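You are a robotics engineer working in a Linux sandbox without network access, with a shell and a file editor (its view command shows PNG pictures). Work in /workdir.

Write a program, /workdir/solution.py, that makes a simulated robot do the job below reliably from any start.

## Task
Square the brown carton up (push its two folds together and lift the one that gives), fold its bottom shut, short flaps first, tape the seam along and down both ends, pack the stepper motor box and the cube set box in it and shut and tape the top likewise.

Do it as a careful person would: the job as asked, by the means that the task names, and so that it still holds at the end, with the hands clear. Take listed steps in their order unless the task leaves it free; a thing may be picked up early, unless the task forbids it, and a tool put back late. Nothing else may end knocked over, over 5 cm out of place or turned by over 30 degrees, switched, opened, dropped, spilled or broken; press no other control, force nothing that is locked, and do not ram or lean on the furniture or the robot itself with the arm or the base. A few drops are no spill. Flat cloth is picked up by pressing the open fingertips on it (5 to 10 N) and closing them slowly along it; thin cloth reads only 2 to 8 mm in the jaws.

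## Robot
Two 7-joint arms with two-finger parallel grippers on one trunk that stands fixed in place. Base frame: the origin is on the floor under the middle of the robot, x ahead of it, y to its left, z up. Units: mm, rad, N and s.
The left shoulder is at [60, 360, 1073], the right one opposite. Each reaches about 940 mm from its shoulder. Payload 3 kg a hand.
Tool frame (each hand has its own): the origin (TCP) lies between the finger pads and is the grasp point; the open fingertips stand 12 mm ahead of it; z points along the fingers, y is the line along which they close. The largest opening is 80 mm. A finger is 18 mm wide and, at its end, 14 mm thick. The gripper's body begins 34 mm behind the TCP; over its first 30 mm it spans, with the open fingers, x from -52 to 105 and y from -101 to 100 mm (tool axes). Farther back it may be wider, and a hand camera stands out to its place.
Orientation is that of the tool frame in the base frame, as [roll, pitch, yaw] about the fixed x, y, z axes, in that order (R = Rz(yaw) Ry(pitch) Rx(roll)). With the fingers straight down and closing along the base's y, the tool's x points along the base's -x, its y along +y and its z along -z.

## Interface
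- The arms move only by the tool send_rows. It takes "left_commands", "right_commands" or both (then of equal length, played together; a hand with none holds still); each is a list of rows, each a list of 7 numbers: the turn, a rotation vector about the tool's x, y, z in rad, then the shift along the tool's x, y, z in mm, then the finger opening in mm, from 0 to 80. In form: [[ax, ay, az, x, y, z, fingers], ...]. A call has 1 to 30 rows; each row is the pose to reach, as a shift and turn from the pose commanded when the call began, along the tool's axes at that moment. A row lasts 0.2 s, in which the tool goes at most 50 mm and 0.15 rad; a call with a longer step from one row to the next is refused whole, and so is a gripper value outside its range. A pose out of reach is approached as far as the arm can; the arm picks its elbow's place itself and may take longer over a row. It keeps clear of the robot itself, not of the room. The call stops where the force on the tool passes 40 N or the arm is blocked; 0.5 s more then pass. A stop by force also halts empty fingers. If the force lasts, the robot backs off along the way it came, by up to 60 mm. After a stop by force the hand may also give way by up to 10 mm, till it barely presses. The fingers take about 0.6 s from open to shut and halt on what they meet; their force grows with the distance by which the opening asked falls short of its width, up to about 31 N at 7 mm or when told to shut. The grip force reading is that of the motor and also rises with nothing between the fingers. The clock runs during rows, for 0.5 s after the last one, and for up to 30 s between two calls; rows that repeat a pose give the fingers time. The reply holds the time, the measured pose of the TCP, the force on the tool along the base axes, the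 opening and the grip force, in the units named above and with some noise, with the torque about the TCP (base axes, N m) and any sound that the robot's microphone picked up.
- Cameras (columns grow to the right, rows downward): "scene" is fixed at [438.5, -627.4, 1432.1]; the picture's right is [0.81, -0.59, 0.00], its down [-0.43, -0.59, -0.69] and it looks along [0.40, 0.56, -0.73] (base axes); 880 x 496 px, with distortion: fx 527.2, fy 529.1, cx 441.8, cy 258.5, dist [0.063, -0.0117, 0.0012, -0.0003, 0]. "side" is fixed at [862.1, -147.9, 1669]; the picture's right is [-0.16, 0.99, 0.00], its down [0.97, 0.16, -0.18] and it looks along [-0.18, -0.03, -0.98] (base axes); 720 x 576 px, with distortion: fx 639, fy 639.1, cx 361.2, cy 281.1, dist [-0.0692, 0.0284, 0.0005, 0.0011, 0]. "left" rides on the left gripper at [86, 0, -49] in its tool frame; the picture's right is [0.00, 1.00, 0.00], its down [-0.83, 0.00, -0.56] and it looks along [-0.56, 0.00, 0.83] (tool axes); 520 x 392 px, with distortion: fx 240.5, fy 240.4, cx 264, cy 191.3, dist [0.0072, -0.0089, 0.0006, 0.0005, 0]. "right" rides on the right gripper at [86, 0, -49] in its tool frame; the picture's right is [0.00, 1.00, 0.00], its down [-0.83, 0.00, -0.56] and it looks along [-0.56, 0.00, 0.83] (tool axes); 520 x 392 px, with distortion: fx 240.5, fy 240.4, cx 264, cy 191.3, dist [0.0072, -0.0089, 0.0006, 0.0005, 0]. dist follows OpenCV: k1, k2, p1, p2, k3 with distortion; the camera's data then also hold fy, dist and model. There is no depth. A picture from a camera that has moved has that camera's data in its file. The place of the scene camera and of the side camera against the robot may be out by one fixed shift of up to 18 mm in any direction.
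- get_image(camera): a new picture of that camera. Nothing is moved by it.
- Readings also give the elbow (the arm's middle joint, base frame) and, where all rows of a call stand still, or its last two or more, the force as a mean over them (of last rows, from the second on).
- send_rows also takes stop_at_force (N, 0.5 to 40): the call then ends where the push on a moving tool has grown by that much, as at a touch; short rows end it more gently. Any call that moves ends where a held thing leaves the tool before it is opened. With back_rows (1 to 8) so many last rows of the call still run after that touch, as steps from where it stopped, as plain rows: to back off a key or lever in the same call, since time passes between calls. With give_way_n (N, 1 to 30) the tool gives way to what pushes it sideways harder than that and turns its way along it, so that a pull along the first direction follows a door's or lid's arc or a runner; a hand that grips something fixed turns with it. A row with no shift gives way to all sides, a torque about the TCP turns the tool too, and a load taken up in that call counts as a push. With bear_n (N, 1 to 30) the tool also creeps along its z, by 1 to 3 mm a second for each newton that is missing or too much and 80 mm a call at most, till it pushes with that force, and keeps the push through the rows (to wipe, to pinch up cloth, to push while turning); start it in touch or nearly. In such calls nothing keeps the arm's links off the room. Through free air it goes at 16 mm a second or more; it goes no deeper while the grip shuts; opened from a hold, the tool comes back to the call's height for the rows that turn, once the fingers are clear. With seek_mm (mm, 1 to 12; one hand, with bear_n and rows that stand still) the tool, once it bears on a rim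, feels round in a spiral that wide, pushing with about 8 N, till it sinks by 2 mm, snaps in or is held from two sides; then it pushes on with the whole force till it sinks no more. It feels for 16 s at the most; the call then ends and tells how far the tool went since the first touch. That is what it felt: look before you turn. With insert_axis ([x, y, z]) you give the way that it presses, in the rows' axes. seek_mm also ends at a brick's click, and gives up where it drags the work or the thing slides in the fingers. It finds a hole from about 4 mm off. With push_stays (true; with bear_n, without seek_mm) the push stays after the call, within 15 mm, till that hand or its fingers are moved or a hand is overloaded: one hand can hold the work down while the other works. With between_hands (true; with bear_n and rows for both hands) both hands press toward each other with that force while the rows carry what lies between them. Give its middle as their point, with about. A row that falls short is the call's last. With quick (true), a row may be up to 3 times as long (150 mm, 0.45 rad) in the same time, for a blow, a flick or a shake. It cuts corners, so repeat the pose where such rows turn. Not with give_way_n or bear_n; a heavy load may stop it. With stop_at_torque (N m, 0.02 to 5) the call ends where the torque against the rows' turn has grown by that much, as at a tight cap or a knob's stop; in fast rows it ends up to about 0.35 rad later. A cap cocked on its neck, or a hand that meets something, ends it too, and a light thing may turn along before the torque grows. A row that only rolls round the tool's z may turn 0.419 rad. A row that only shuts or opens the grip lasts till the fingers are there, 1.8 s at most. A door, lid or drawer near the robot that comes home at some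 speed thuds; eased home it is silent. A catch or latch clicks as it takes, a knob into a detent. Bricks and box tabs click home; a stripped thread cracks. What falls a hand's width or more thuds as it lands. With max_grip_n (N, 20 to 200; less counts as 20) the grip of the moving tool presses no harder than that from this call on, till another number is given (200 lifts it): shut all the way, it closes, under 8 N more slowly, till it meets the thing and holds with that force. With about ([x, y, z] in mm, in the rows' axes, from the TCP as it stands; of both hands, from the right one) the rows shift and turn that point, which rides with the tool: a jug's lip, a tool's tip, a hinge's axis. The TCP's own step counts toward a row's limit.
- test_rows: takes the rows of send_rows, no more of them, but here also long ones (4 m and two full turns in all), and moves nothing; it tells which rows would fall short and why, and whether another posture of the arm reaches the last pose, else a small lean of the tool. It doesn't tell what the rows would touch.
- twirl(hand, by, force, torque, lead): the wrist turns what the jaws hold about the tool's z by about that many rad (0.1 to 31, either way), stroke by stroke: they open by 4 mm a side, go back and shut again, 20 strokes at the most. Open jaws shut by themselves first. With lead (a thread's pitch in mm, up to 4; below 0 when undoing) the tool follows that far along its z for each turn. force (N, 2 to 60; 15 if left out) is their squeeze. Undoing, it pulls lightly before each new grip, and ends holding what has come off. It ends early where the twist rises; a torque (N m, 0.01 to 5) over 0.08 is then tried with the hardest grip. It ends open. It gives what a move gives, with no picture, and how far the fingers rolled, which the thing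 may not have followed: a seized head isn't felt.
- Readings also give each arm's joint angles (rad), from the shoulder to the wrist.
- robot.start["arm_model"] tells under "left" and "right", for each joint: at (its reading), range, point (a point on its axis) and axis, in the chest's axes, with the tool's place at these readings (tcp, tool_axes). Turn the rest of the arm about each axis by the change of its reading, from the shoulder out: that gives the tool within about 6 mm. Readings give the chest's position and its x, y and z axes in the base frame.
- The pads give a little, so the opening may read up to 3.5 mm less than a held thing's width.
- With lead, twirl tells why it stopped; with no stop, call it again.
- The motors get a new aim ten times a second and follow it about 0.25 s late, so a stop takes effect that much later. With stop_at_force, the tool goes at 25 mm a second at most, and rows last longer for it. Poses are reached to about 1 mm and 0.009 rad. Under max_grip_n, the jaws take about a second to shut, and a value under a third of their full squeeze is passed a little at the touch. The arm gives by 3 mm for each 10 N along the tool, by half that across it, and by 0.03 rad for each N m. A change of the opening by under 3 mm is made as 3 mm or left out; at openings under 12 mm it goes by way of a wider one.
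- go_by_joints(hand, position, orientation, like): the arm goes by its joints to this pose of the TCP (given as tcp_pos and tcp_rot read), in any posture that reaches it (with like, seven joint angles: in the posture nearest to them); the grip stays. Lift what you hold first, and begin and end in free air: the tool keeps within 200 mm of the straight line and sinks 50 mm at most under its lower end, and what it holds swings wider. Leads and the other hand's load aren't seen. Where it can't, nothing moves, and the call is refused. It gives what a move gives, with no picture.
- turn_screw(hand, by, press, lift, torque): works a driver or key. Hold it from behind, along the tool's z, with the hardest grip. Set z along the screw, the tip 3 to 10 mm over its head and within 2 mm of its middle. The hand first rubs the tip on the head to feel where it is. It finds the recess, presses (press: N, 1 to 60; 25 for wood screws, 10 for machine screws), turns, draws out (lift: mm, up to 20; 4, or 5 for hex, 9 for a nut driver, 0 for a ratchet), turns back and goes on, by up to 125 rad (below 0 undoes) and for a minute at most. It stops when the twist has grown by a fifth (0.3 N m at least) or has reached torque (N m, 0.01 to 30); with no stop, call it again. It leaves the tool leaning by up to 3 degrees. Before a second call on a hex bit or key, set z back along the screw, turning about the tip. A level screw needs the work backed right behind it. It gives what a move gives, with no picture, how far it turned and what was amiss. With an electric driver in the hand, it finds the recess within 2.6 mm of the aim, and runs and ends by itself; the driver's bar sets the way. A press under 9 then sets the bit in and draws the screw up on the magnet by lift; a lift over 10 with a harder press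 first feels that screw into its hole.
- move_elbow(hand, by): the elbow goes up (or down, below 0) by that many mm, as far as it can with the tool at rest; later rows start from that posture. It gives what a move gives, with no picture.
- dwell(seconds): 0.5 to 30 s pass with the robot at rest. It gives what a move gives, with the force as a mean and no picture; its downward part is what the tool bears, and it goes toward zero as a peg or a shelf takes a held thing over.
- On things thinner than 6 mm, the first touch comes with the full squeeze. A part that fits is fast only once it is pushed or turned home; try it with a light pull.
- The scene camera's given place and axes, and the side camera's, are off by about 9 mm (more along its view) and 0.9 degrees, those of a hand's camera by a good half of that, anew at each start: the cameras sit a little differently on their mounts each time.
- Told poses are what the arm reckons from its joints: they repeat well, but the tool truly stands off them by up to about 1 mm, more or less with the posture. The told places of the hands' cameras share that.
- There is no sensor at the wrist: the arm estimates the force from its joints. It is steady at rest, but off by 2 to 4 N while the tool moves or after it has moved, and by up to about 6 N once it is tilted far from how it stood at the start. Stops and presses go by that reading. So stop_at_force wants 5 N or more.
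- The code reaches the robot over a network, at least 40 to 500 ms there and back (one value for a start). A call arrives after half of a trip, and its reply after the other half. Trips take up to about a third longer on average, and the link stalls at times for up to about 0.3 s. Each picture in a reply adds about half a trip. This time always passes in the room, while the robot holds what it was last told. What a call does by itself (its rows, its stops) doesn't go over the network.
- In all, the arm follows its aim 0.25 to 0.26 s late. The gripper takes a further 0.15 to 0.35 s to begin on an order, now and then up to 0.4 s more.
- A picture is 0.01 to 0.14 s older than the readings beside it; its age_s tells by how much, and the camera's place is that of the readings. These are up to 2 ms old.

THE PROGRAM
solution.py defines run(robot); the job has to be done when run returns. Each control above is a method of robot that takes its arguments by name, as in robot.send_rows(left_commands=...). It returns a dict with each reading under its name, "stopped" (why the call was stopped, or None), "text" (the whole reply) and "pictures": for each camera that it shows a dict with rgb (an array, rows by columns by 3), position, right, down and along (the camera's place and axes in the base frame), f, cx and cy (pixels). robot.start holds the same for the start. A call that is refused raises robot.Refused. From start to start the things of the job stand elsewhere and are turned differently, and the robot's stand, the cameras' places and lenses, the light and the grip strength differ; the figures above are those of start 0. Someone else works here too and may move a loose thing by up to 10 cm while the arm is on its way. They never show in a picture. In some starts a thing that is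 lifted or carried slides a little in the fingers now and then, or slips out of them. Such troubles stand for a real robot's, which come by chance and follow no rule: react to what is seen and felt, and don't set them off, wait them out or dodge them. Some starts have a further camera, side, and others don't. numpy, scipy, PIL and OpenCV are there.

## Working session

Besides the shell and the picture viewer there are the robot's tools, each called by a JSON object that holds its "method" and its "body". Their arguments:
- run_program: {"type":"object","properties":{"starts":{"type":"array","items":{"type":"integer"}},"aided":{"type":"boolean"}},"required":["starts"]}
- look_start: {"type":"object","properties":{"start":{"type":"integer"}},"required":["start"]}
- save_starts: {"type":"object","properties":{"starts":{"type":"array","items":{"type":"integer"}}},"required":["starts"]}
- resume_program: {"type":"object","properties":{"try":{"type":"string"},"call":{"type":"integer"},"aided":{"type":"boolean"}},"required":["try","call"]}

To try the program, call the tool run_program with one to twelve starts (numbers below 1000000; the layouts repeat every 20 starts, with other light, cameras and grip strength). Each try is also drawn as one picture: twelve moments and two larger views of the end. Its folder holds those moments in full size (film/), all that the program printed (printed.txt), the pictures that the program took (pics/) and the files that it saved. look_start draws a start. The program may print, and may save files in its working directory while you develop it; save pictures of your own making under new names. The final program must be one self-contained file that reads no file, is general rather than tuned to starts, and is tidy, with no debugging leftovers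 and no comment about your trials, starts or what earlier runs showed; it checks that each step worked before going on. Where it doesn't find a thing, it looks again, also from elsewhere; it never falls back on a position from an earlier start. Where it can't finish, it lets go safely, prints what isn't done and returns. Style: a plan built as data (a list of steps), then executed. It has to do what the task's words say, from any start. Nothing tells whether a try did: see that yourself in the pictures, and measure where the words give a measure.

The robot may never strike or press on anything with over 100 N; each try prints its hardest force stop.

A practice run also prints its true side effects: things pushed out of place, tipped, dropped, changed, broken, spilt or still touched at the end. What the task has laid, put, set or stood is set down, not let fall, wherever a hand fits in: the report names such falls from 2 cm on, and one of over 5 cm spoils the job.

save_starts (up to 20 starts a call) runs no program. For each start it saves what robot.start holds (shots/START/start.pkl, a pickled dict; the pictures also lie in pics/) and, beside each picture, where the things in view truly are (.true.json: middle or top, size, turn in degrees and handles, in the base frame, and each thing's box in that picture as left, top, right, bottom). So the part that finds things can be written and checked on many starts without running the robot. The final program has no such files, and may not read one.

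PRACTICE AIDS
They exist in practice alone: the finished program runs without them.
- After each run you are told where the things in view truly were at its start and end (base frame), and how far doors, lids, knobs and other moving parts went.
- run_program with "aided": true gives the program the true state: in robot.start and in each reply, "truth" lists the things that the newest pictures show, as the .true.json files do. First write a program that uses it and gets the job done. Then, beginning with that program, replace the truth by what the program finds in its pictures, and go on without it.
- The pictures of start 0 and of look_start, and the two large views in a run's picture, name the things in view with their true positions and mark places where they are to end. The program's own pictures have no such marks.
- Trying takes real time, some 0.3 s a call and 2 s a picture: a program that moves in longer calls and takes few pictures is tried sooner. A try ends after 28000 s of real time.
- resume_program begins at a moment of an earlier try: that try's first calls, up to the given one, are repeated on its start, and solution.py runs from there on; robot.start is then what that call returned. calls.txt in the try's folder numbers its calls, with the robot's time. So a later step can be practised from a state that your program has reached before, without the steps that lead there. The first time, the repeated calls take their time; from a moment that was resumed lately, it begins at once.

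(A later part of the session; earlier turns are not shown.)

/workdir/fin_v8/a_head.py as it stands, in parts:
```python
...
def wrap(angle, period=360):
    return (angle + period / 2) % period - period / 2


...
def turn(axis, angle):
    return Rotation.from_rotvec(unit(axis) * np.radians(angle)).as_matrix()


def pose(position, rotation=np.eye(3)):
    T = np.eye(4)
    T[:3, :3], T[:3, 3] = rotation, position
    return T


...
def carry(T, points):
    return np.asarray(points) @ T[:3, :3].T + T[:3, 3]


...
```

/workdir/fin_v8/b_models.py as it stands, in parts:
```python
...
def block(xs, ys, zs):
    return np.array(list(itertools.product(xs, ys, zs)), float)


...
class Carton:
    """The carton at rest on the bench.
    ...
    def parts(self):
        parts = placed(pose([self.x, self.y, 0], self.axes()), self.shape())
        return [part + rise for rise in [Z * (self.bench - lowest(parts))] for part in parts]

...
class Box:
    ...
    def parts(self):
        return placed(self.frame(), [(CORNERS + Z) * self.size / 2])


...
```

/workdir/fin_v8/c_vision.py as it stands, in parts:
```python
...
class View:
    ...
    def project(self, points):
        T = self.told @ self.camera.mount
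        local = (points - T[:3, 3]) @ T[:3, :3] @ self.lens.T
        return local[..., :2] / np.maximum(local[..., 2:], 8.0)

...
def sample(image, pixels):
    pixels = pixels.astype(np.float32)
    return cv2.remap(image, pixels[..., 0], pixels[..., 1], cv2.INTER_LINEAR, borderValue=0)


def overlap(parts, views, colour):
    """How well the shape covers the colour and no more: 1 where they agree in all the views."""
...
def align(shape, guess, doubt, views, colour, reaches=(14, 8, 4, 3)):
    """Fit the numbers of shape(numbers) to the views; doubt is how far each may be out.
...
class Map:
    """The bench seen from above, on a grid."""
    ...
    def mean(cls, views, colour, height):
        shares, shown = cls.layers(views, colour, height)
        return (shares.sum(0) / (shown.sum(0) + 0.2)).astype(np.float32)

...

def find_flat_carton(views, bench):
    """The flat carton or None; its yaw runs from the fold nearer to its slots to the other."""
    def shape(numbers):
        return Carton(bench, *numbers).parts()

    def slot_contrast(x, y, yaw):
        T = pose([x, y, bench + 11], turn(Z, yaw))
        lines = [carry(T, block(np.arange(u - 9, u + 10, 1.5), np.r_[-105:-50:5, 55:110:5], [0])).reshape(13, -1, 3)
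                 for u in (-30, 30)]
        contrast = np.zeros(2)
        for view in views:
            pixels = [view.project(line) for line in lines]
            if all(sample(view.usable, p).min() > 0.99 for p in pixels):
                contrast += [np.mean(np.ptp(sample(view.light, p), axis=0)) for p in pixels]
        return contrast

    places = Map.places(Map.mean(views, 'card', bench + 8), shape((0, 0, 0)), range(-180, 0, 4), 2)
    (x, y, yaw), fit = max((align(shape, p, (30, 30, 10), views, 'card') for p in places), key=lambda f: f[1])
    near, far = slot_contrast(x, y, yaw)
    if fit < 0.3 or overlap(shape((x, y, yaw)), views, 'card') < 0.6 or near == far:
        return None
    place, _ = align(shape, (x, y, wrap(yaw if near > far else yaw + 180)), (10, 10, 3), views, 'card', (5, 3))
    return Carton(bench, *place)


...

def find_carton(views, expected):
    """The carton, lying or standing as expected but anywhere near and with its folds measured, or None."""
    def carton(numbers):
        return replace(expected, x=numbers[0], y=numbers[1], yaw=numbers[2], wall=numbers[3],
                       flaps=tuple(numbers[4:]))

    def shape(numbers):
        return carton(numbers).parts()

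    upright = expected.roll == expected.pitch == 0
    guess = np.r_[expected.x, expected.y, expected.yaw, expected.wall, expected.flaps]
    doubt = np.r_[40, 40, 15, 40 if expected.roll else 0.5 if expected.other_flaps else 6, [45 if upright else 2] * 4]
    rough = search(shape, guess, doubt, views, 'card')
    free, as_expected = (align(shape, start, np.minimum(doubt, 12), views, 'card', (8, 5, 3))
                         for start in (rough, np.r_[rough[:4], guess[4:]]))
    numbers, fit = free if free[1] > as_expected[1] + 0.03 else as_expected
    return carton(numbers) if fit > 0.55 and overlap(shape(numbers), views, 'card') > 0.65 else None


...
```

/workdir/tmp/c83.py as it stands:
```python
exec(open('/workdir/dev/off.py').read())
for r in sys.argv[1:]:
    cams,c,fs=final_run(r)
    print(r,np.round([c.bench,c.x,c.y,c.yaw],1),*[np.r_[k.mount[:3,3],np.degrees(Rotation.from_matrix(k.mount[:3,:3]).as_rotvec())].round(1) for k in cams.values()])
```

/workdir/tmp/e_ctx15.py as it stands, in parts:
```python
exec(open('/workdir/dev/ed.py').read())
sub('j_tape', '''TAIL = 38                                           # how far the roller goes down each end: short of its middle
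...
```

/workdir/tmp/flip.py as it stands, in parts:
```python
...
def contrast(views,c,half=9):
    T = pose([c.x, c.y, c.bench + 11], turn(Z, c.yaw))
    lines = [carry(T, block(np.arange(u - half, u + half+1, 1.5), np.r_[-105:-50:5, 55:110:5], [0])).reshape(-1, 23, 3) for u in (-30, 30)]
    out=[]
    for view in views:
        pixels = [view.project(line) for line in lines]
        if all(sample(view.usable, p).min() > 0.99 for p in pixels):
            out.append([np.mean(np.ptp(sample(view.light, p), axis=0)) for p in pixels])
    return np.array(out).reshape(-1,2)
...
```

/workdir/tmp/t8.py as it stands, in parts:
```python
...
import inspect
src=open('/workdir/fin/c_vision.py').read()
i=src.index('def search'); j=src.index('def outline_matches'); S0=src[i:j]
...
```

```bash
cd /workdir; sed -i 's/reshape(-1, 23, 3)/reshape(-1, 22, 3)/' tmp/flip.py; (python tmp/flip.py $(cd runs; ls -d 066_* 053_* | grep -v start82) > tmp/flip1.txt 2>&1 &  python tmp/flip.py $(cd runs; ls -d 052_* 050_* | grep -v start62) > tmp/flip2.txt 2>&1; wait); cat tmp/flip1.txt tmp/flip2.txt
```

```text
053_start65 n12 first [0.72 0.03] | yaw -98 fit 0.99 m 4.1 c [8.36 0.33] 11/11 5.6s | yaw 83 fit 0.82 m 6.7 c [0.34 8.31] 0/11 5.2s
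053_start66 n12 first [0.62 0.02] | yaw -105 fit 0.99 m 3.1 c [9.56 0.31] 11/11 2.7s | yaw 76 fit 0.81 m 6.8 c [0.31 9.48] 0/11 3.5s
053_start67 n12 first [0.64 0.02] | yaw -91 fit 0.99 m 3.5 c [7.43 0.27] 11/11 2.0s | yaw 89 fit 0.85 m 6.3 c [0.27 7.3 ] 0/11 3.1s
053_start68 n12 first [0.81 0.04] | yaw 119 fit 0.99 m 2.2 c [10.78  0.33] 12/12 2.0s | yaw -61 fit 0.77 m 5.2 c [ 0.33 10.57] 0/12 2.8s
053_start69 n12 first [0.64 0.02] | yaw -76 fit 0.96 m 2.2 c [7.88 0.18] 11/11 2.4s | yaw 103 fit 0.83 m 6.0 c [0.18 7.81] 0/11 3.8s
053_start70 n12 first [0.79 0.02] | yaw -119 fit 0.99 m 4.8 c [12.05  0.37] 12/12 5.7s | yaw 62 fit 0.85 m 6.3 c [ 0.36 11.2 ] 0/11 7.5s
053_start71 n12 first [1.5  0.03] | yaw -101 fit 0.99 m 3.2 c [11.14  0.39] 12/12 2.3s | yaw 78 fit 0.81 m 5.9 c [ 0.38 10.25] 0/11 3.1s
053_start72 n12 first [1.27 0.02] | yaw -63 fit 0.99 m 4.0 c [9.82 0.36] 12/12 2.5s | yaw 117 fit 0.81 m 5.8 c [0.37 9.78] 0/12 4.0s
066_start73 n12 first [0.77 0.02] | yaw -112 fit 0.99 m 2.8 c [8.68 0.25] 11/11 2.3s | yaw 69 fit 0.87 m 4.8 c [0.25 8.64] 0/11 2.8s
066_start74 n12 first [0.58 0.02] | yaw -83 fit 0.99 m 2.3 c [7.6 0.2] 11/11 1.8s | yaw 96 fit 0.87 m 4.9 c [0.21 7.58] 0/11 3.2s
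066_start75 n12 first [0.89 0.04] | yaw -97 fit 0.99 m 2.7 c [11.    0.38] 12/12 2.6s | yaw 83 fit 0.82 m 5.7 c [ 0.39 11.06] 0/12 3.4s
066_start76 n12 first [0.68 0.02] | yaw -115 fit 0.99 m 2.1 c [7.68 0.2 ] 11/11 2.3s | yaw 66 fit 0.80 m 6.6 c [0.22 8.42] 0/12 3.5s
066_start77 n12 first [1.3  0.03] | yaw -63 fit 0.99 m 2.3 c [10.71  0.26] 12/12 6.7s | yaw 118 fit 0.85 m 7.1 c [ 0.27 10.64] 0/12 14.8s
066_start78 n12 first [0.57 0.02] | yaw -89 fit 0.97 m 3.3 c [7.93 0.27] 11/11 1.8s | yaw 91 fit 0.81 m 4.7 c [0.27 7.86] 0/11 3.9s
066_start79 n12 first [0.77 0.02] | yaw -90 fit 0.98 m 1.9 c [8.7  0.26] 11/11 8.1s | yaw 90 fit 0.84 m 6.1 c [0.26 8.57] 0/11 5.2s
066_start80 n12 first [0.84 0.02] | yaw -122 fit 0.98 m 3.6 c [9.28 0.29] 11/11 2.3s | yaw 59 fit 0.82 m 5.8 c [0.3  9.23] 0/11 2.8s
066_start81 n12 first [0.65 0.01] | yaw -104 fit 0.98 m 4.0 c [8.52 0.21] 11/11 1.6s | yaw 77 fit 0.83 m 7.6 c [0.22 8.44] 0/11 3.1s
066_start83 n12 first [0.05 0.04] | yaw 113 fit 0.86 m 7.9 c [0.42 9.66] 0/11 3.1s | yaw -66 fit 0.99 m 3.4 c [9.78 0.41] 11/11 2.2s
066_start84 n12 first [0.79 0.01] | yaw -106 fit 0.99 m 1.9 c [10.05  0.28] 11/11 7.8s | yaw 74 fit 0.84 m 5.5 c [0.28 9.91] 0/11 4.0s
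050_start40 n12 first [0.67 0.01] | yaw -122 fit 0.99 m 3.9 c [8.71 0.25] 11/11 6.3s | yaw 59 fit 0.82 m 6.2 c [0.25 8.68] 0/11 5.1s
050_start41 n12 first [0.84 0.03] | yaw -104 fit 0.97 m 3.1 c [9.25 0.3 ] 11/11 2.3s | yaw 77 fit 0.86 m 6.4 c [0.29 9.22] 0/11 3.3s
050_start43 n12 first [0.7  0.02] | yaw -66 fit 0.99 m 3.0 c [8.83 0.28] 11/11 1.9s | yaw 113 fit 0.85 m 6.0 c [0.29 8.78] 0/11 3.3s
050_start44 n12 first [0.84 0.02] | yaw -106 fit 0.99 m 2.1 c [9.3 0.3] 11/11 2.0s | yaw 74 fit 0.85 m 5.1 c [0.29 9.18] 0/11 2.7s
050_start45 n12 first [0.81 0.03] | yaw -98 fit 0.98 m 3.8 c [8.82 0.27] 11/11 2.0s | yaw 83 fit 0.84 m 7.2 c [0.27 8.72] 0/11 3.9s
050_start46 n12 first [0.52 0.01] | yaw -105 fit 0.99 m 2.1 c [8.51 0.24] 11/11 2.7s | yaw 76 fit 0.82 m 5.7 c [0.25 8.41] 0/11 10.5s
050_start47 n12 first [0.66 0.03] | yaw -92 fit 0.99 m 1.7 c [9.72 0.28] 11/11 1.5s | yaw 89 fit 0.84 m 5.4 c [0.29 9.61] 0/11 3.6s
050_start48 n12 first [1.14 0.04] | yaw 119 fit 0.99 m 2.6 c [10.12  0.31] 12/12 2.7s | yaw -62 fit 0.78 m 5.6 c [0.32 9.93] 0/12 4.1s
050_start49 n12 first [0.75 0.02] | yaw -76 fit 0.96 m 2.9 c [8.63 0.2 ] 11/11 2.1s | yaw 104 fit 0.83 m 6.6 c [0.21 8.58] 0/11 3.1s
050_start50 n12 first [1.04 0.03] | yaw -119 fit 0.99 m 1.7 c [10.93  0.36] 11/11 2.1s | yaw 61 fit 0.84 m 7.0 c [ 0.36 10.88] 0/11 3.5s
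050_start51 n12 first [0.75 0.02] | yaw -101 fit 0.99 m 3.1 c [10.02  0.49] 12/12 2.8s | yaw 79 fit 0.81 m 6.5 c [0.49 9.94] 0/12 3.4s
050_start52 n12 first [1.44 0.05] | yaw -63 fit 0.99 m 3.0 c [11.63  0.39] 12/12 2.6s | yaw 117 fit 0.82 m 5.6 c [ 0.39 11.55] 0/12 3.5s
052_start53 n12 first [0.73 0.02] | yaw -112 fit 0.99 m 2.4 c [8.91 0.23] 11/11 8.8s | yaw 69 fit 0.84 m 5.8 c [0.24 8.77] 0/11 12.5s
052_start54 n12 first [0.7  0.02] | yaw -83 fit 0.99 m 3.8 c [7.87 0.24] 11/11 1.7s | yaw 96 fit 0.85 m 5.0 c [0.25 7.89] 0/11 3.6s
052_start55 n12 first [1.56 0.05] | yaw -97 fit 0.99 m 2.1 c [10.75  0.47] 12/12 10.1s | yaw 83 fit 0.82 m 6.7 c [ 0.48 10.75] 0/12 3.9s
052_start56 n12 first [0.56 0.02] | yaw -114 fit 0.99 m 2.7 c [6.48 0.2 ] 11/11 1.8s | yaw 67 fit 0.81 m 7.1 c [0.2  6.49] 0/11 3.2s
052_start57 n12 first [1.42 0.05] | yaw -62 fit 1.00 m 2.6 c [11.77  0.35] 12/12 2.5s | yaw 118 fit 0.84 m 5.7 c [ 0.35 11.68] 0/12 3.6s
052_start58 n12 first [0.72 0.03] | yaw -89 fit 0.97 m 1.9 c [8.63 0.25] 11/11 2.3s | yaw 91 fit 0.80 m 5.9 c [0.25 8.52] 0/11 9.9s
052_start59 n12 first [0.71 0.02] | yaw -89 fit 0.98 m 3.3 c [8.22 0.18] 11/11 2.0s | yaw 91 fit 0.83 m 6.3 c [0.19 8.13] 0/11 2.0s
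052_start60 n12 first [0.91 0.02] | yaw -122 fit 0.99 m 3.1 c [10.53  0.31] 11/11 1.6s | yaw 59 fit 0.85 m 6.1 c [ 0.32 10.5 ] 0/11 2.2s
052_start61 n12 first [0.84 0.02] | yaw -104 fit 0.98 m 2.3 c [9.32 0.26] 11/11 1.4s | yaw 77 fit 0.84 m 6.0 c [0.27 9.2 ] 0/11 2.2s
052_start63 n12 first [0.55 0.01] | yaw -66 fit 0.99 m 2.8 c [7.87 0.21] 11/11 1.4s | yaw 113 fit 0.85 m 6.9 c [0.22 7.86] 0/11 2.1s
052_start64 n12 first [0.77 0.03] | yaw -106 fit 0.99 m 1.7 c [10.26  0.31] 11/11 1.3s | yaw 74 fit 0.82 m 6.8 c [ 0.32 10.08] 0/11 2.1s
```

```bash
cd /workdir; cat > tmp/e2.py <<'EOF'
exec(open('/workdir/dev/ed.py').read())
s=open('/workdir/fin/c_vision.py').read()
a=s.index('def find_flat_carton'); b=s.index('def find_carton')
s=s[:a]+'''def slots_first(carton, views):
    """The flat carton, with its yaw running from the fold nearer to its slots to the other."""
    T = pose([carton.x, carton.y, carton.bench + 11], turn(Z, carton.yaw))
    lines = [carry(T, block(np.arange(u - 9, u + 10, 1.5), np.r_[-105:-50:5, 55:110:5], [0])).reshape(13, -1, 3)
             for u in (-30, 30)]
    contrast = np.zeros(2)
    for view in views:
        pixels = [view.project(line) for line in lines]
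        if all(sample(view.usable, p).min() > 0.99 for p in pixels):
            contrast += [np.mean(np.ptp(sample(view.light, p), axis=0)) for p in pixels]
    return carton if contrast[0] >= contrast[1] else replace(carton, yaw=wrap(carton.yaw + 180))


def find_flat_carton(views, bench):
    """The flat carton, roughly placed; or None."""
    def shape(numbers):
        return Carton(bench, *numbers).parts()

    places = Map.places(Map.mean(views, 'card', bench + 8), shape((0, 0, 0)), range(-180, 0, 4), 2)
    place, fit = max((align(shape, p, (30, 30, 10), views, 'card') for p in places), key=lambda f: f[1])
    if fit < 0.3 or overlap(shape(place), views, 'card') < 0.6:
        return None
    carton = slots_first(Carton(bench, *place), views)
    return Carton(bench, *align(shape, (carton.x, carton.y, carton.yaw), (10, 10, 3), views, 'card', (5, 3))[0])


def calibrate(cameras, views, carton):
    """Fit the cameras' mounts and the bench's height to the flat carton, seen from all round.

    Only then do its slots show for certain which way round it lies; if it is the other, fit again."""
    def shape(numbers):
        for camera, mount in zip(cameras, numbers[4:].reshape(-1, 6)):
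            camera.mount = pose(mount[:3], Rotation.from_rotvec(np.radians(mount[3:])).as_matrix())
        return Carton(*numbers[:4]).parts()

    doubt = np.r_[40, 30, 30, 10, np.tile([4, 4, 4, 0.8, 0.8, 0.8], len(cameras))]
    for _ in range(3):
        guess = np.r_[carton.bench, carton.x, carton.y, carton.yaw, np.zeros(6 * len(cameras))]
        numbers, fit = align(shape, guess, doubt, views, 'card', (20, 14, 8, 5, 3, 3))
        shape(numbers)
        carton = slots_first(Carton(*numbers[:4]), views)
        if carton.yaw == numbers[3] and fit > 0.6:
            return carton
    return None


'''+s[b:]
open('/workdir/fin/c_vision.py','w').write(s)
EOF
python tmp/e2.py; grep -n "find_flat_carton\|slot_contrast" fin/*.py dev/*.py | cut -c1-160; sed -n 100,111p fin/e_job.py; python tmp/c83.py 066_start{83,73,81} 053_start68
```

```text
fin/c_vision.py:256:def find_flat_carton(views, bench):
fin/e_job.py:146:        return find_flat_carton(views, job.bench)
dev/dry2.py:44:    g['find_flat_carton']=lambda *a:flat; g['calibrate']=lambda *a:flat; g['bench_edges']=lambda *a:(L['xe'],L['yL'])
dev/off.py:45:    rough=find_flat_carton(vs,750.); vs+=[mkview(f,cams) for f in fs[2:12] if int(f.split('/')[-1].split('_')[0])<31]
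dev/wrap.py:61:for _n in ('find_flat_carton', 'calibrate', 'find_carton', 'find_box', 'refit_box', 'find_gun', 'tape_shown', 'bench_edges', 'feel_bench', 'carto
    def see_carton(self, skip=0, **expected):
        """Measure the carton, which is expected to have changed so."""
        def find(views):
            found = filter(None, (find_carton(views, guess) for guess in [old] + self.carton_maybe))
            return max(found, key=lambda carton: overlap(carton.parts(), views, 'card'), default=None)

        old = self.carton = replace(self.carton, **expected)
        target = np.array([old.x, old.y, (self.bench + highest(old.parts())) / 2])
        looks = [{hand: orbit(target, *angles) for hand, angles in zip(HANDS, pair)} for pair in CARTON_LOOKS[skip:]]
        self.carton, self.carton_maybe = self.seek('carton', find, looks + WIDE_LOOKS), []
        return self.carton

066_start83 [ 739.1  737.8 -268.   -66.4] [ -5.6   4.5 -10.3   0.2   0.1   0.2] [-1.4 -2.9 -2.1 -0.4  0.1 -0.5]
066_start73 [ 741.   756.6 -297.2 -112.1] [-3.8  0.8 -3.6 -0.2 -0.1  0.4] [ 5.   6.3 -4.7  0.3  0.4  0.4]
066_start81 [ 740.4  741.5 -258.  -103.6] [-1.2  5.5 13.4  0.1  0.  -0.2] [-1.5 -0.3 -6.2 -0.  -0.1  0.1]
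053_start68 [739.8 687.7 -95.7 119.2] [ 5.2  2.4  3.1 -0.4 -0.2 -0.1] [ 2.4 -1.1  4.7 -0.1  0.4 -0.2]
```

```bash
cd /workdir; sed -i 's/if carton.yaw == numbers\[3\] and fit > 0.6:/if carton.yaw == numbers[3] and fit > 0.75:/' fin/c_vision.py; grep -n "fit > 0.75" fin/c_vision.py; python tmp/c83.py 066_start83; python b.py final; cp solution.py solution_067.py; mkdir -p fin_v9; cp fin/*.py fin_v9/; python -c "import solution"; awk 'length>120' solution.py | wc -l
```

```text
284:        if carton.yaw == numbers[3] and fit > 0.75:
066_start83 [ 739.1  737.8 -268.   -66.4] [ -5.6   4.5 -10.3   0.2   0.1   0.2] [-1.4 -2.9 -2.1 -0.4  0.1 -0.5]
0
```

{"method": "run_program", "body": {"starts": [83,85,86,87,88,89,90,91,92,93,94,95]}}

```text
start 83: the program ran to its end; ended at 1084 s after 482 calls; force stops 0; side effects: none; picture: runs/067_start83/film.png
truly, at the start (base frame, mm): brown carton middle [709.0, -204.0, 742.0], turned -66.0 degrees; stepper motor box middle [837.0, 6.0, 765.0], turned -178.0 degrees; brown carton inside top [673.0, -220.0, 813.0], turned -66.0 degrees; cube set box middle [739.0, -8.0, 755.0], turned -96.0 degrees; brown carton back bottom flap middle [691.0, -365.0, 751.0], turned to 0.0 degrees (shut 90.0, open 0.0); brown carton front bottom flap middle [635.0, -236.0, 742.0], turned to 0.0 degrees (shut 90.0, open 0.0); brown carton left bottom flap middle [626.0, -207.0, 748.0], turned to 0.0 degrees (shut 90.0, open 0.0); brown carton back wall middle [765.0, -332.0, 751.0], turned to 178.0 degrees (shut 90.0, open 0.0); brown carton left wall middle [697.0, -176.0, 748.0], turned to 2.0 degrees (shut 90.0, open 0.0); brown carton back top flap middle [840.0, -299.0, 751.0], turned to 0.0 degrees (shut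 90.0, open 0.0); brown carton left top flap middle [768.0, -145.0, 748.0], turned to 0.0 degrees (shut 90.0, open 0.0); brown carton front top flap middle [784.0, -171.0, 742.0], turned to 0.0 degrees (shut 90.0, open 0.0); red tape gun middle [774.0, -555.0, 769.0], turned 23.0 degrees
truly, at the end (base frame, mm): brown carton middle [691.0, 10.0, 787.0], turned -12.0 degrees; stepper motor box middle [641.0, -57.0, 772.0], turned 167.0 degrees; brown carton inside top [676.0, -60.0, 748.0], turned -12.0 degrees; cube set box middle [721.0, -75.0, 762.0], turned 168.0 degrees; brown carton back top flap middle [675.0, -97.0, 833.0], turned to 90.1 degrees (shut 90.0, open 0.0); brown carton back wall middle [667.0, -132.0, 787.0], turned to 92.7 degrees (shut 90.0, open 0.0); brown carton left top flap middle [615.0, -46.0, 829.0], turned to 90.0 degrees (shut 90.0, open 0.0); brown carton left wall middle [580.0, -40.0, 787.0], turned to 87.3 degrees (shut 90.0, open 0.0)
truly, parts that move: brown carton back bottom flap turns from 90 (shut) to 0 (open) degrees: 0 at the start, -52.3 to 90.5 on the way, 90 at the end; brown carton front bottom flap turns from 90 (shut) to 0 (open) degrees: 0 at the start, -55.1 to 90.5 on the way, 90 at the end; brown carton left bottom flap turns from 90 (shut) to 0 (open) degrees: 0 at the start, 0 to 157.4 on the way, 89.7 at the end; brown carton back wall turns from 90 (shut) to 0 (open) degrees: 178 at the start, 45 to 178 on the way, 92.7 at the end; brown carton left wall turns from 90 (shut) to 0 (open) degrees: 2 at the start, 2 to 135 on the way, 87.3 at the end; brown carton back top flap turns from 90 (shut) to 0 (open) degrees: 0 at the start, -70.9 to 91.3 on the way, 90.1 at the end; brown carton left top flap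 turns from 90 (shut) to 0 (open) degrees: 0 at the start, 0 to 114.1 on the way, 90 at the end; brown carton front top flap turns from 90 (shut) to 0 (open) degrees: 0 at the start, -65.3 to 90.3 on the way, 90.3 at the end
The carton is packed, shut and taped.

start 85: the program ran to its end; ended at 1159 s after 501 calls; force stops 0; side effects: none; picture: runs/067_start85/film.png
truly, at the start (base frame, mm): brown carton middle [723.0, -179.0, 742.0], turned -98.0 degrees; stepper motor box middle [770.0, -10.0, 765.0], turned 113.0 degrees; brown carton inside top [683.0, -174.0, 813.0], turned -98.0 degrees; cube set box middle [680.0, 98.0, 755.0], turned 0.0 degrees; brown carton back bottom flap middle [623.0, -307.0, 751.0], turned to 0.0 degrees (shut 90.0, open 0.0); brown carton right bottom flap middle [623.0, -338.0, 744.0], turned to -0.0 degrees (shut 90.0, open 0.0); brown carton back wall middle [704.0, -318.0, 751.0], turned to 178.0 degrees (shut 90.0, open 0.0); brown carton right wall middle [700.0, -348.0, 744.0], turned to 2.0 degrees (shut 90.0, open 0.0); brown carton front bottom flap middle [642.0, -169.0, 742.0], turned to 0.0 degrees (shut 90.0, open 0.0); brown carton left bottom flap middle [650.0, -139.0, 748.0], turned to 0.0 degrees (shut 90.0, open 0.0); brown carton right top flap middle [777.0, -358.0, 744.0], turned to -0.0 degrees (shut 90.0, open 0.0); brown carton back top flap middle [785.0, -329.0, 751.0], turned to 0.0 degrees (shut 90.0, open 0.0); brown carton left wall middle [727.0, -150.0, 748.0], turned to 2.0 degrees (shut 90.0, open 0.0)
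truly, at the end (base frame, mm): brown carton middle [695.0, 2.0, 787.0], turned -10.0 degrees; stepper motor box middle [651.0, -69.0, 772.0], turned 170.0 degrees; cube set box middle [726.0, -86.0, 762.0], turned -10.0 degrees; brown carton back top flap middle [682.0, -105.0, 833.0], turned to 90.1 degrees (shut 90.0, open 0.0); brown carton back wall middle [676.0, -141.0, 787.0], turned to 92.7 degrees (shut 90.0, open 0.0); brown carton left top flap middle [621.0, -56.0, 829.0], turned to 90.0 degrees (shut 90.0, open 0.0); brown carton left wall middle [585.0, -52.0, 787.0], turned to 87.3 degrees (shut 90.0, open 0.0); brown carton right top flap middle [750.0, -82.0, 829.0], turned to 90.0 degrees (shut 90.0, open 0.0)
truly, parts that move: brown carton back bottom flap turns from 90 (shut) to 0 (open) degrees: 0 at the start, -53 to 90.5 on the way, 90 at the end; brown carton right bottom flap turns from 90 (shut) to 0 (open) degrees: -0 at the start, -0 to 157.5 on the way, 89.7 at the end; brown carton back wall turns from 90 (shut) to 0 (open) degrees: 178 at the start, 45 to 178 on the way, 92.7 at the end; brown carton right wall turns from 90 (shut) to 0 (open) degrees: 2 at the start, 2 to 135 on the way, 87.3 at the end; brown carton front bottom flap turns from 90 (shut) to 0 (open) degrees: 0 at the start, -50.8 to 90.5 on the way, 90 at the end; brown carton left bottom flap turns from 90 (shut) to 0 (open) degrees: 0 at the start, 0 to 156.2 on the way, 89.7 at the end; brown carton right top flap turns from 90 (shut) to 0 (open) degrees: -0 at the start, -0 to 121.1 on the way, 90 at the end; brown carton back top flap turns from 90 (shut) to 0 (open) degrees: 0 at the start, -72.7 to 91.2 on the way, 90.1 at the end
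The carton is packed, shut and taped.

start 86: the program ran to its end; ended at 1142 s after 585 calls; force stops 0; side effects: none; picture: runs/067_start86/film.png
truly, at the start (base frame, mm): brown carton middle [768.0, -137.0, 742.0], turned -105.0 degrees; stepper motor box middle [932.0, 153.0, 765.0], turned 69.0 degrees; brown carton inside top [729.0, -127.0, 813.0], turned -105.0 degrees; cube set box middle [739.0, 56.0, 755.0], turned 32.0 degrees; brown carton right bottom flap middle [650.0, -282.0, 744.0], turned to -0.0 degrees (shut 90.0, open 0.0); brown carton back bottom flap middle [654.0, -252.0, 751.0], turned to 0.0 degrees (shut 90.0, open 0.0); brown carton right wall middle [725.0, -302.0, 744.0], turned to 2.0 degrees (shut 90.0, open 0.0); brown carton back wall middle [732.0, -272.0, 751.0], turned to 178.0 degrees (shut 90.0, open 0.0); brown carton front bottom flap middle [689.0, -116.0, 742.0], turned to 0.0 degrees (shut 90.0, open 0.0); brown carton right top flap middle [800.0, -321.0, 744.0], turned to -0.0 degrees (shut 90.0, open 0.0); brown carton back top flap middle [811.0, -293.0, 751.0], turned to 0.0 degrees (shut 90.0, open 0.0); brown carton left bottom flap middle [700.0, -88.0, 748.0], turned to 0.0 degrees (shut 90.0, open 0.0); brown carton left wall middle [775.0, -108.0, 748.0], turned to 2.0 degrees (shut 90.0, open 0.0)
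truly, at the end (base frame, mm): brown carton middle [697.0, 1.0, 787.0], turned -10.0 degrees; stepper motor box middle [648.0, -66.0, 772.0], turned 170.0 degrees; brown carton inside top [684.0, -70.0, 748.0], turned -10.0 degrees; cube set box middle [723.0, -82.0, 762.0], turned -10.0 degrees; brown carton back top flap middle [684.0, -106.0, 833.0], turned to 90.1 degrees (shut 90.0, open 0.0); brown carton back wall middle [678.0, -142.0, 787.0], turned to 92.7 degrees (shut 90.0, open 0.0); brown carton left top flap middle [623.0, -57.0, 829.0], turned to 90.0 degrees (shut 90.0, open 0.0); brown carton left wall middle [587.0, -52.0, 787.0], turned to 87.3 degrees (shut 90.0, open 0.0)
truly, parts that move: brown carton right bottom flap turns from 90 (shut) to 0 (open) degrees: -0 at the start, -0 to 157.6 on the way, 89.7 at the end; brown carton back bottom flap turns from 90 (shut) to 0 (open) degrees: 0 at the start, -52.8 to 90.5 on the way, 90 at the end; brown carton right wall turns from 90 (shut) to 0 (open) degrees: 2 at the start, 2 to 135 on the way, 87.3 at the end; brown carton back wall turns from 90 (shut) to 0 (open) degrees: 178 at the start, 45 to 178 on the way, 92.7 at the end; brown carton front bottom flap turns from 90 (shut) to 0 (open) degrees: 0 at the start, -54 to 90.4 on the way, 90 at the end; brown carton right top flap turns from 90 (shut) to 0 (open) degrees: -0 at the start, -0 to 120.5 on the way, 90 at the end; brown carton back top flap turns from 90 (shut) to 0 (open) degrees: 0 at the start, -69.5 to 91.2 on the way, 90.1 at the end; brown carton left bottom flap turns from 90 (shut) to 0 (open) degrees: 0 at the start, 0 to 153.4 on the way, 89.7 at the end
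Trouble (move the boxes out of the way): the stepper motor box is not where it was.
Trouble (putting the gun down): stopped in row 11 (right hand): the held thing left the tool.
The carton is packed, shut and taped.

start 87: the program ran to its end; ended at 1064 s after 490 calls; force stops 0; side effects: none; picture: runs/067_start87/film.png
truly, at the start (base frame, mm): brown carton middle [757.0, -136.0, 742.0], turned -91.0 degrees; stepper motor box middle [874.0, 112.0, 765.0], turned 76.0 degrees; brown carton inside top [718.0, -135.0, 813.0], turned -91.0 degrees; cube set box middle [721.0, 61.0, 755.0], turned 60.0 degrees; brown carton back bottom flap middle [673.0, -274.0, 751.0], turned to 0.0 degrees (shut 90.0, open 0.0); brown carton right bottom flap middle [676.0, -304.0, 744.0], turned to -0.0 degrees (shut 90.0, open 0.0); brown carton front bottom flap middle [676.0, -134.0, 742.0], turned to 0.0 degrees (shut 90.0, open 0.0); brown carton back wall middle [754.0, -276.0, 751.0], turned to 178.0 degrees (shut 90.0, open 0.0); brown carton left bottom flap middle [681.0, -104.0, 748.0], turned to 0.0 degrees (shut 90.0, open 0.0); brown carton right wall middle [753.0, -306.0, 744.0], turned to 2.0 degrees (shut 90.0, open 0.0); brown carton left wall middle [758.0, -106.0, 748.0], turned to 2.0 degrees (shut 90.0, open 0.0); brown carton back top flap middle [835.0, -278.0, 751.0], turned to 0.0 degrees (shut 90.0, open 0.0); brown carton right top flap middle [831.0, -308.0, 744.0], turned to -0.0 degrees (shut 90.0, open 0.0); brown carton front top flap middle [839.0, -138.0, 742.0], turned to 0.0 degrees (shut 90.0, open 0.0); brown carton left top flap middle [835.0, -108.0, 748.0], turned to 0.0 degrees (shut 90.0, open 0.0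); red tape gun middle [827.0, -550.0, 769.0], turned 20.0 degrees
truly, at the end (base frame, mm): brown carton middle [696.0, 2.0, 787.0], turned -11.0 degrees; stepper motor box middle [647.0, -67.0, 772.0], turned 169.0 degrees; brown carton inside top [683.0, -69.0, 748.0], turned -11.0 degrees; cube set box middle [727.0, -84.0, 762.0], turned -10.0 degrees; brown carton back top flap middle [683.0, -105.0, 833.0], turned to 90.1 degrees (shut 90.0, open 0.0); brown carton back wall middle [676.0, -141.0, 787.0], turned to 92.7 degrees (shut 90.0, open 0.0); brown carton left top flap middle [621.0, -56.0, 829.0], turned to 90.0 degrees (shut 90.0, open 0.0); brown carton left wall middle [586.0, -51.0, 787.0], turned to 87.3 degrees (shut 90.0, open 0.0); brown carton right top flap middle [751.0, -83.0, 829.0], turned to 90.0 degrees (shut 90.0, open 0.0)
truly, parts that move: brown carton back bottom flap turns from 90 (shut) to 0 (open) degrees: 0 at the start, -51.8 to 90.5 on the way, 90 at the end; brown carton right bottom flap turns from 90 (shut) to 0 (open) degrees: -0 at the start, -0 to 157.5 on the way, 89.7 at the end; brown carton front bottom flap turns from 90 (shut) to 0 (open) degrees: 0 at the start, -52.4 to 90.4 on the way, 90 at the end; brown carton back wall turns from 90 (shut) to 0 (open) degrees: 178 at the start, 45 to 178 on the way, 92.7 at the end; brown carton left bottom flap turns from 90 (shut) to 0 (open) degrees: 0 at the start, 0 to 154.2 on the way, 89.7 at the end; brown carton right wall turns from 90 (shut) to 0 (open) degrees: 2 at the start, 2 to 135 on the way, 87.3 at the end; brown carton left wall turns from 90 (shut) to 0 (open) degrees: 2 at the start, 2 to 135 on the way, 87.3 at the end; brown carton back top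 flap turns from 90 (shut) to 0 (open) degrees: 0 at the start, -72.4 to 91.2 on the way, 90.1 at the end
The carton is packed, shut and taped.

start 88: the program ran to its end; ended at 1213 s after 491 calls; force stops 0; side effects: none; picture: runs/067_start88/film.png
truly, at the start (base frame, mm): brown carton middle [721.0, -157.0, 742.0], turned 119.0 degrees; stepper motor box middle [889.0, 99.0, 765.0], turned 68.0 degrees; brown carton inside top [755.0, -138.0, 813.0], turned 119.0 degrees; cube set box middle [817.0, 210.0, 755.0], turned -45.0 degrees; brown carton right bottom flap middle [705.0, 29.0, 744.0], turned to -0.0 degrees (shut 90.0, open 0.0); brown carton back bottom flap middle [723.0, 4.0, 751.0], turned to 0.0 degrees (shut 90.0, open 0.0); brown carton right wall middle [638.0, -9.0, 744.0], turned to 2.0 degrees (shut 90.0, open 0.0); brown carton back wall middle [652.0, -35.0, 751.0], turned to 178.0 degrees (shut 90.0, open 0.0); brown carton left top flap middle [668.0, -221.0, 748.0], turned to 0.0 degrees (shut 90.0, open 0.0); brown carton front top flap middle [650.0, -197.0, 742.0], turned to 0.0 degrees (shut 90.0, open 0.0); brown carton right top flap middle [570.0, -47.0, 744.0], turned to -0.0 degrees (shut 90.0, open 0.0); brown carton left wall middle [735.0, -184.0, 748.0], turned to 2.0 degrees (shut 90.0, open 0.0); brown carton back top flap middle [581.0, -75.0, 751.0], turned to 0.0 degrees (shut 90.0, open 0.0); red tape gun middle [760.0, -493.0, 769.0], turned 22.0 degrees; brown carton left bottom flap middle [803.0, -146.0, 748.0], turned to 0.0 degrees (shut 90.0, open 0.0); brown carton front bottom flap middle [792.0, -118.0, 742.0], turned to 0.0 degrees (shut 90.0, open 0.0)
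truly, at the end (base frame, mm): brown carton middle [691.0, 11.0, 787.0], turned -12.0 degrees; stepper motor box middle [643.0, -59.0, 772.0], turned 168.0 degrees; brown carton inside top [676.0, -59.0, 748.0], turned -12.0 degrees; cube set box middle [719.0, -75.0, 762.0], turned 169.0 degrees; brown carton back top flap middle [675.0, -96.0, 833.0], turned to 90.1 degrees (shut 90.0, open 0.0); brown carton back wall middle [668.0, -131.0, 787.0], turned to 92.7 degrees (shut 90.0, open 0.0); brown carton left top flap middle [615.0, -45.0, 829.0], turned to 90.0 degrees (shut 90.0, open 0.0); red tape gun middle [761.0, -495.0, 769.0], turned 22.0 degrees; brown carton left wall middle [580.0, -39.0, 787.0], turned to 87.3 degrees (shut 90.0, open 0.0)
truly, parts that move: brown carton right bottom flap turns from 90 (shut) to 0 (open) degrees: -0 at the start, -0 to 157.6 on the way, 89.7 at the end; brown carton back bottom flap turns from 90 (shut) to 0 (open) degrees: 0 at the start, -53.9 to 90.5 on the way, 90 at the end; brown carton right wall turns from 90 (shut) to 0 (open) degrees: 2 at the start, 2 to 135 on the way, 87.3 at the end; brown carton back wall turns from 90 (shut) to 0 (open) degrees: 178 at the start, 45 to 178 on the way, 92.7 at the end; brown carton left top flap turns from 90 (shut) to 0 (open) degrees: 0 at the start, 0 to 113.6 on the way, 90 at the end; brown carton front top flap turns from 90 (shut) to 0 (open) degrees: 0 at the start, -62.7 to 90.3 on the way, 90.3 at the end; brown carton right top flap turns from 90 (shut) to 0 (open) degrees: -0 at the start, -0 to 126 on the way, 90 at the end; brown carton left wall turns from 90 (shut) to 0 (open) degrees: 2 at the start, 2 to 135 on the way, 87.3 at the end
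The carton is packed, shut and taped.

start 89: the program ran to its end; ended at 1100 s after 515 calls; force stops 0; side effects: none; picture: runs/067_start89/film.png
truly, at the start (base frame, mm): brown carton middle [685.0, -207.0, 742.0], turned -76.0 degrees; stepper motor box middle [628.0, -1.0, 765.0], turned 151.0 degrees; brown carton inside top [646.0, -216.0, 813.0], turned -76.0 degrees; cube set box middle [816.0, 277.0, 755.0], turned -24.0 degrees; brown carton back bottom flap middle [639.0, -362.0, 751.0], turned to 0.0 degrees (shut 90.0, open 0.0); brown carton right bottom flap middle [650.0, -390.0, 744.0], turned to -0.0 degrees (shut 90.0, open 0.0); brown carton front bottom flap middle [606.0, -226.0, 742.0], turned to 0.0 degrees (shut 90.0, open 0.0); brown carton left bottom flap middle [602.0, -196.0, 748.0], turned to 0.0 degrees (shut 90.0, open 0.0); brown carton back wall middle [718.0, -343.0, 751.0], turned to 178.0 degrees (shut 90.0, open 0.0); brown carton right wall middle [725.0, -372.0, 744.0], turned to 2.0 degrees (shut 90.0, open 0.0); brown carton left wall middle [677.0, -177.0, 748.0], turned to 2.0 degrees (shut 90.0, open 0.0); brown carton back top flap middle [797.0, -323.0, 751.0], turned to 0.0 degrees (shut 90.0, open 0.0); brown carton front top flap middle [764.0, -187.0, 742.0], turned to 0.0 degrees (shut 90.0, open 0.0); brown carton left top flap middle [753.0, -159.0, 748.0], turned to 0.0 degrees (shut 90.0, open 0.0); red tape gun middle [809.0, -494.0, 769.0], turned 12.0 degrees
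truly, at the end (base frame, mm): brown carton middle [696.0, 2.0, 787.0], turned -11.0 degrees; stepper motor box middle [647.0, -66.0, 772.0], turned 170.0 degrees; brown carton inside top [682.0, -69.0, 748.0], turned -11.0 degrees; cube set box middle [724.0, -79.0, 762.0], turned -13.0 degrees; brown carton back top flap middle [680.0, -105.0, 833.0], turned to 90.1 degrees (shut 90.0, open 0.0); brown carton back wall middle [673.0, -140.0, 787.0], turned to 91.8 degrees (shut 90.0, open 0.0); brown carton left top flap middle [620.0, -56.0, 829.0], turned to 90.0 degrees (shut 90.0, open 0.0); brown carton left wall middle [584.0, -51.0, 787.0], turned to 88.2 degrees (shut 90.0, open 0.0)
truly, parts that move: brown carton back bottom flap turns from 90 (shut) to 0 (open) degrees: 0 at the start, -52.9 to 90.6 on the way, 90 at the end; brown carton right bottom flap turns from 90 (shut) to 0 (open) degrees: -0 at the start, -0 to 157.8 on the way, 89.7 at the end; brown carton front bottom flap turns from 90 (shut) to 0 (open) degrees: 0 at the start, -52.1 to 90.5 on the way, 90 at the end; brown carton left bottom flap turns from 90 (shut) to 0 (open) degrees: 0 at the start, 0 to 155.5 on the way, 89.7 at the end; brown carton back wall turns from 90 (shut) to 0 (open) degrees: 178 at the start, 45 to 178 on the way, 91.8 at the end; brown carton right wall turns from 90 (shut) to 0 (open) degrees: 2 at the start, 2 to 135 on the way, 88.2 at the end; brown carton left wall turns from 90 (shut) to 0 (open) degrees: 2 at the start, 2 to 135 on the way, 88.2 at the end; brown carton back top flap turns from 90 (shut) to 0 (open) degrees: 0 at the start, -68.5 to 91.7 on the way, 90.1 at the end
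Trouble (pack the cube set box): the cube set box is not where it was.
The carton is packed, shut and taped.

start 90: the program ran to its end; ended at 1110 s after 487 calls; force stops 0; side effects: none; picture: runs/067_start90/film.png
truly, at the start (base frame, mm): brown carton middle [744.0, -112.0, 742.0], turned -119.0 degrees; stepper motor box middle [759.0, 202.0, 765.0], turned 37.0 degrees; brown carton inside top [710.0, -93.0, 813.0], turned -119.0 degrees; cube set box middle [782.0, 96.0, 755.0], turned 37.0 degrees; brown carton back wall middle [676.0, -234.0, 751.0], turned to 178.0 degrees (shut 90.0, open 0.0); brown carton right wall middle [661.0, -261.0, 744.0], turned to 2.0 degrees (shut 90.0, open 0.0); brown carton back bottom flap middle [605.0, -195.0, 751.0], turned to 0.0 degrees (shut 90.0, open 0.0); brown carton right bottom flap middle [594.0, -223.0, 744.0], turned to -0.0 degrees (shut 90.0, open 0.0); brown carton back top flap middle [747.0, -274.0, 751.0], turned to 0.0 degrees (shut 90.0, open 0.0); brown carton right top flap middle [729.0, -299.0, 744.0], turned to -0.0 degrees (shut 90.0, open 0.0); brown carton front bottom flap middle [673.0, -73.0, 742.0], turned to 0.0 degrees (shut 90.0, open 0.0); brown carton left wall middle [759.0, -86.0, 748.0], turned to 2.0 degrees (shut 90.0, open 0.0); brown carton front top flap middle [815.0, -152.0, 742.0], turned to 0.0 degrees (shut 90.0, open 0.0); brown carton left bottom flap middle [692.0, -48.0, 748.0], turned to 0.0 degrees (shut 90.0, open 0.0); brown carton left top flap middle [827.0, -124.0, 748.0], turned to 0.0 degrees (shut 90.0, open 0.0); red tape gun middle [820.0, -546.0, 769.0], turned 15.0 degrees
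truly, at the end (base frame, mm): brown carton middle [696.0, 1.0, 787.0], turned -10.0 degrees; stepper motor box middle [648.0, -67.0, 772.0], turned 169.0 degrees; brown carton inside top [683.0, -69.0, 748.0], turned -10.0 degrees; cube set box middle [725.0, -85.0, 762.0], turned -10.0 degrees; brown carton back top flap middle [682.0, -106.0, 833.0], turned to 90.1 degrees (shut 90.0, open 0.0); brown carton back wall middle [676.0, -141.0, 787.0], turned to 92.3 degrees (shut 90.0, open 0.0); brown carton left top flap middle [621.0, -57.0, 829.0], turned to 90.0 degrees (shut 90.0, open 0.0); brown carton left wall middle [586.0, -52.0, 787.0], turned to 87.7 degrees (shut 90.0, open 0.0)
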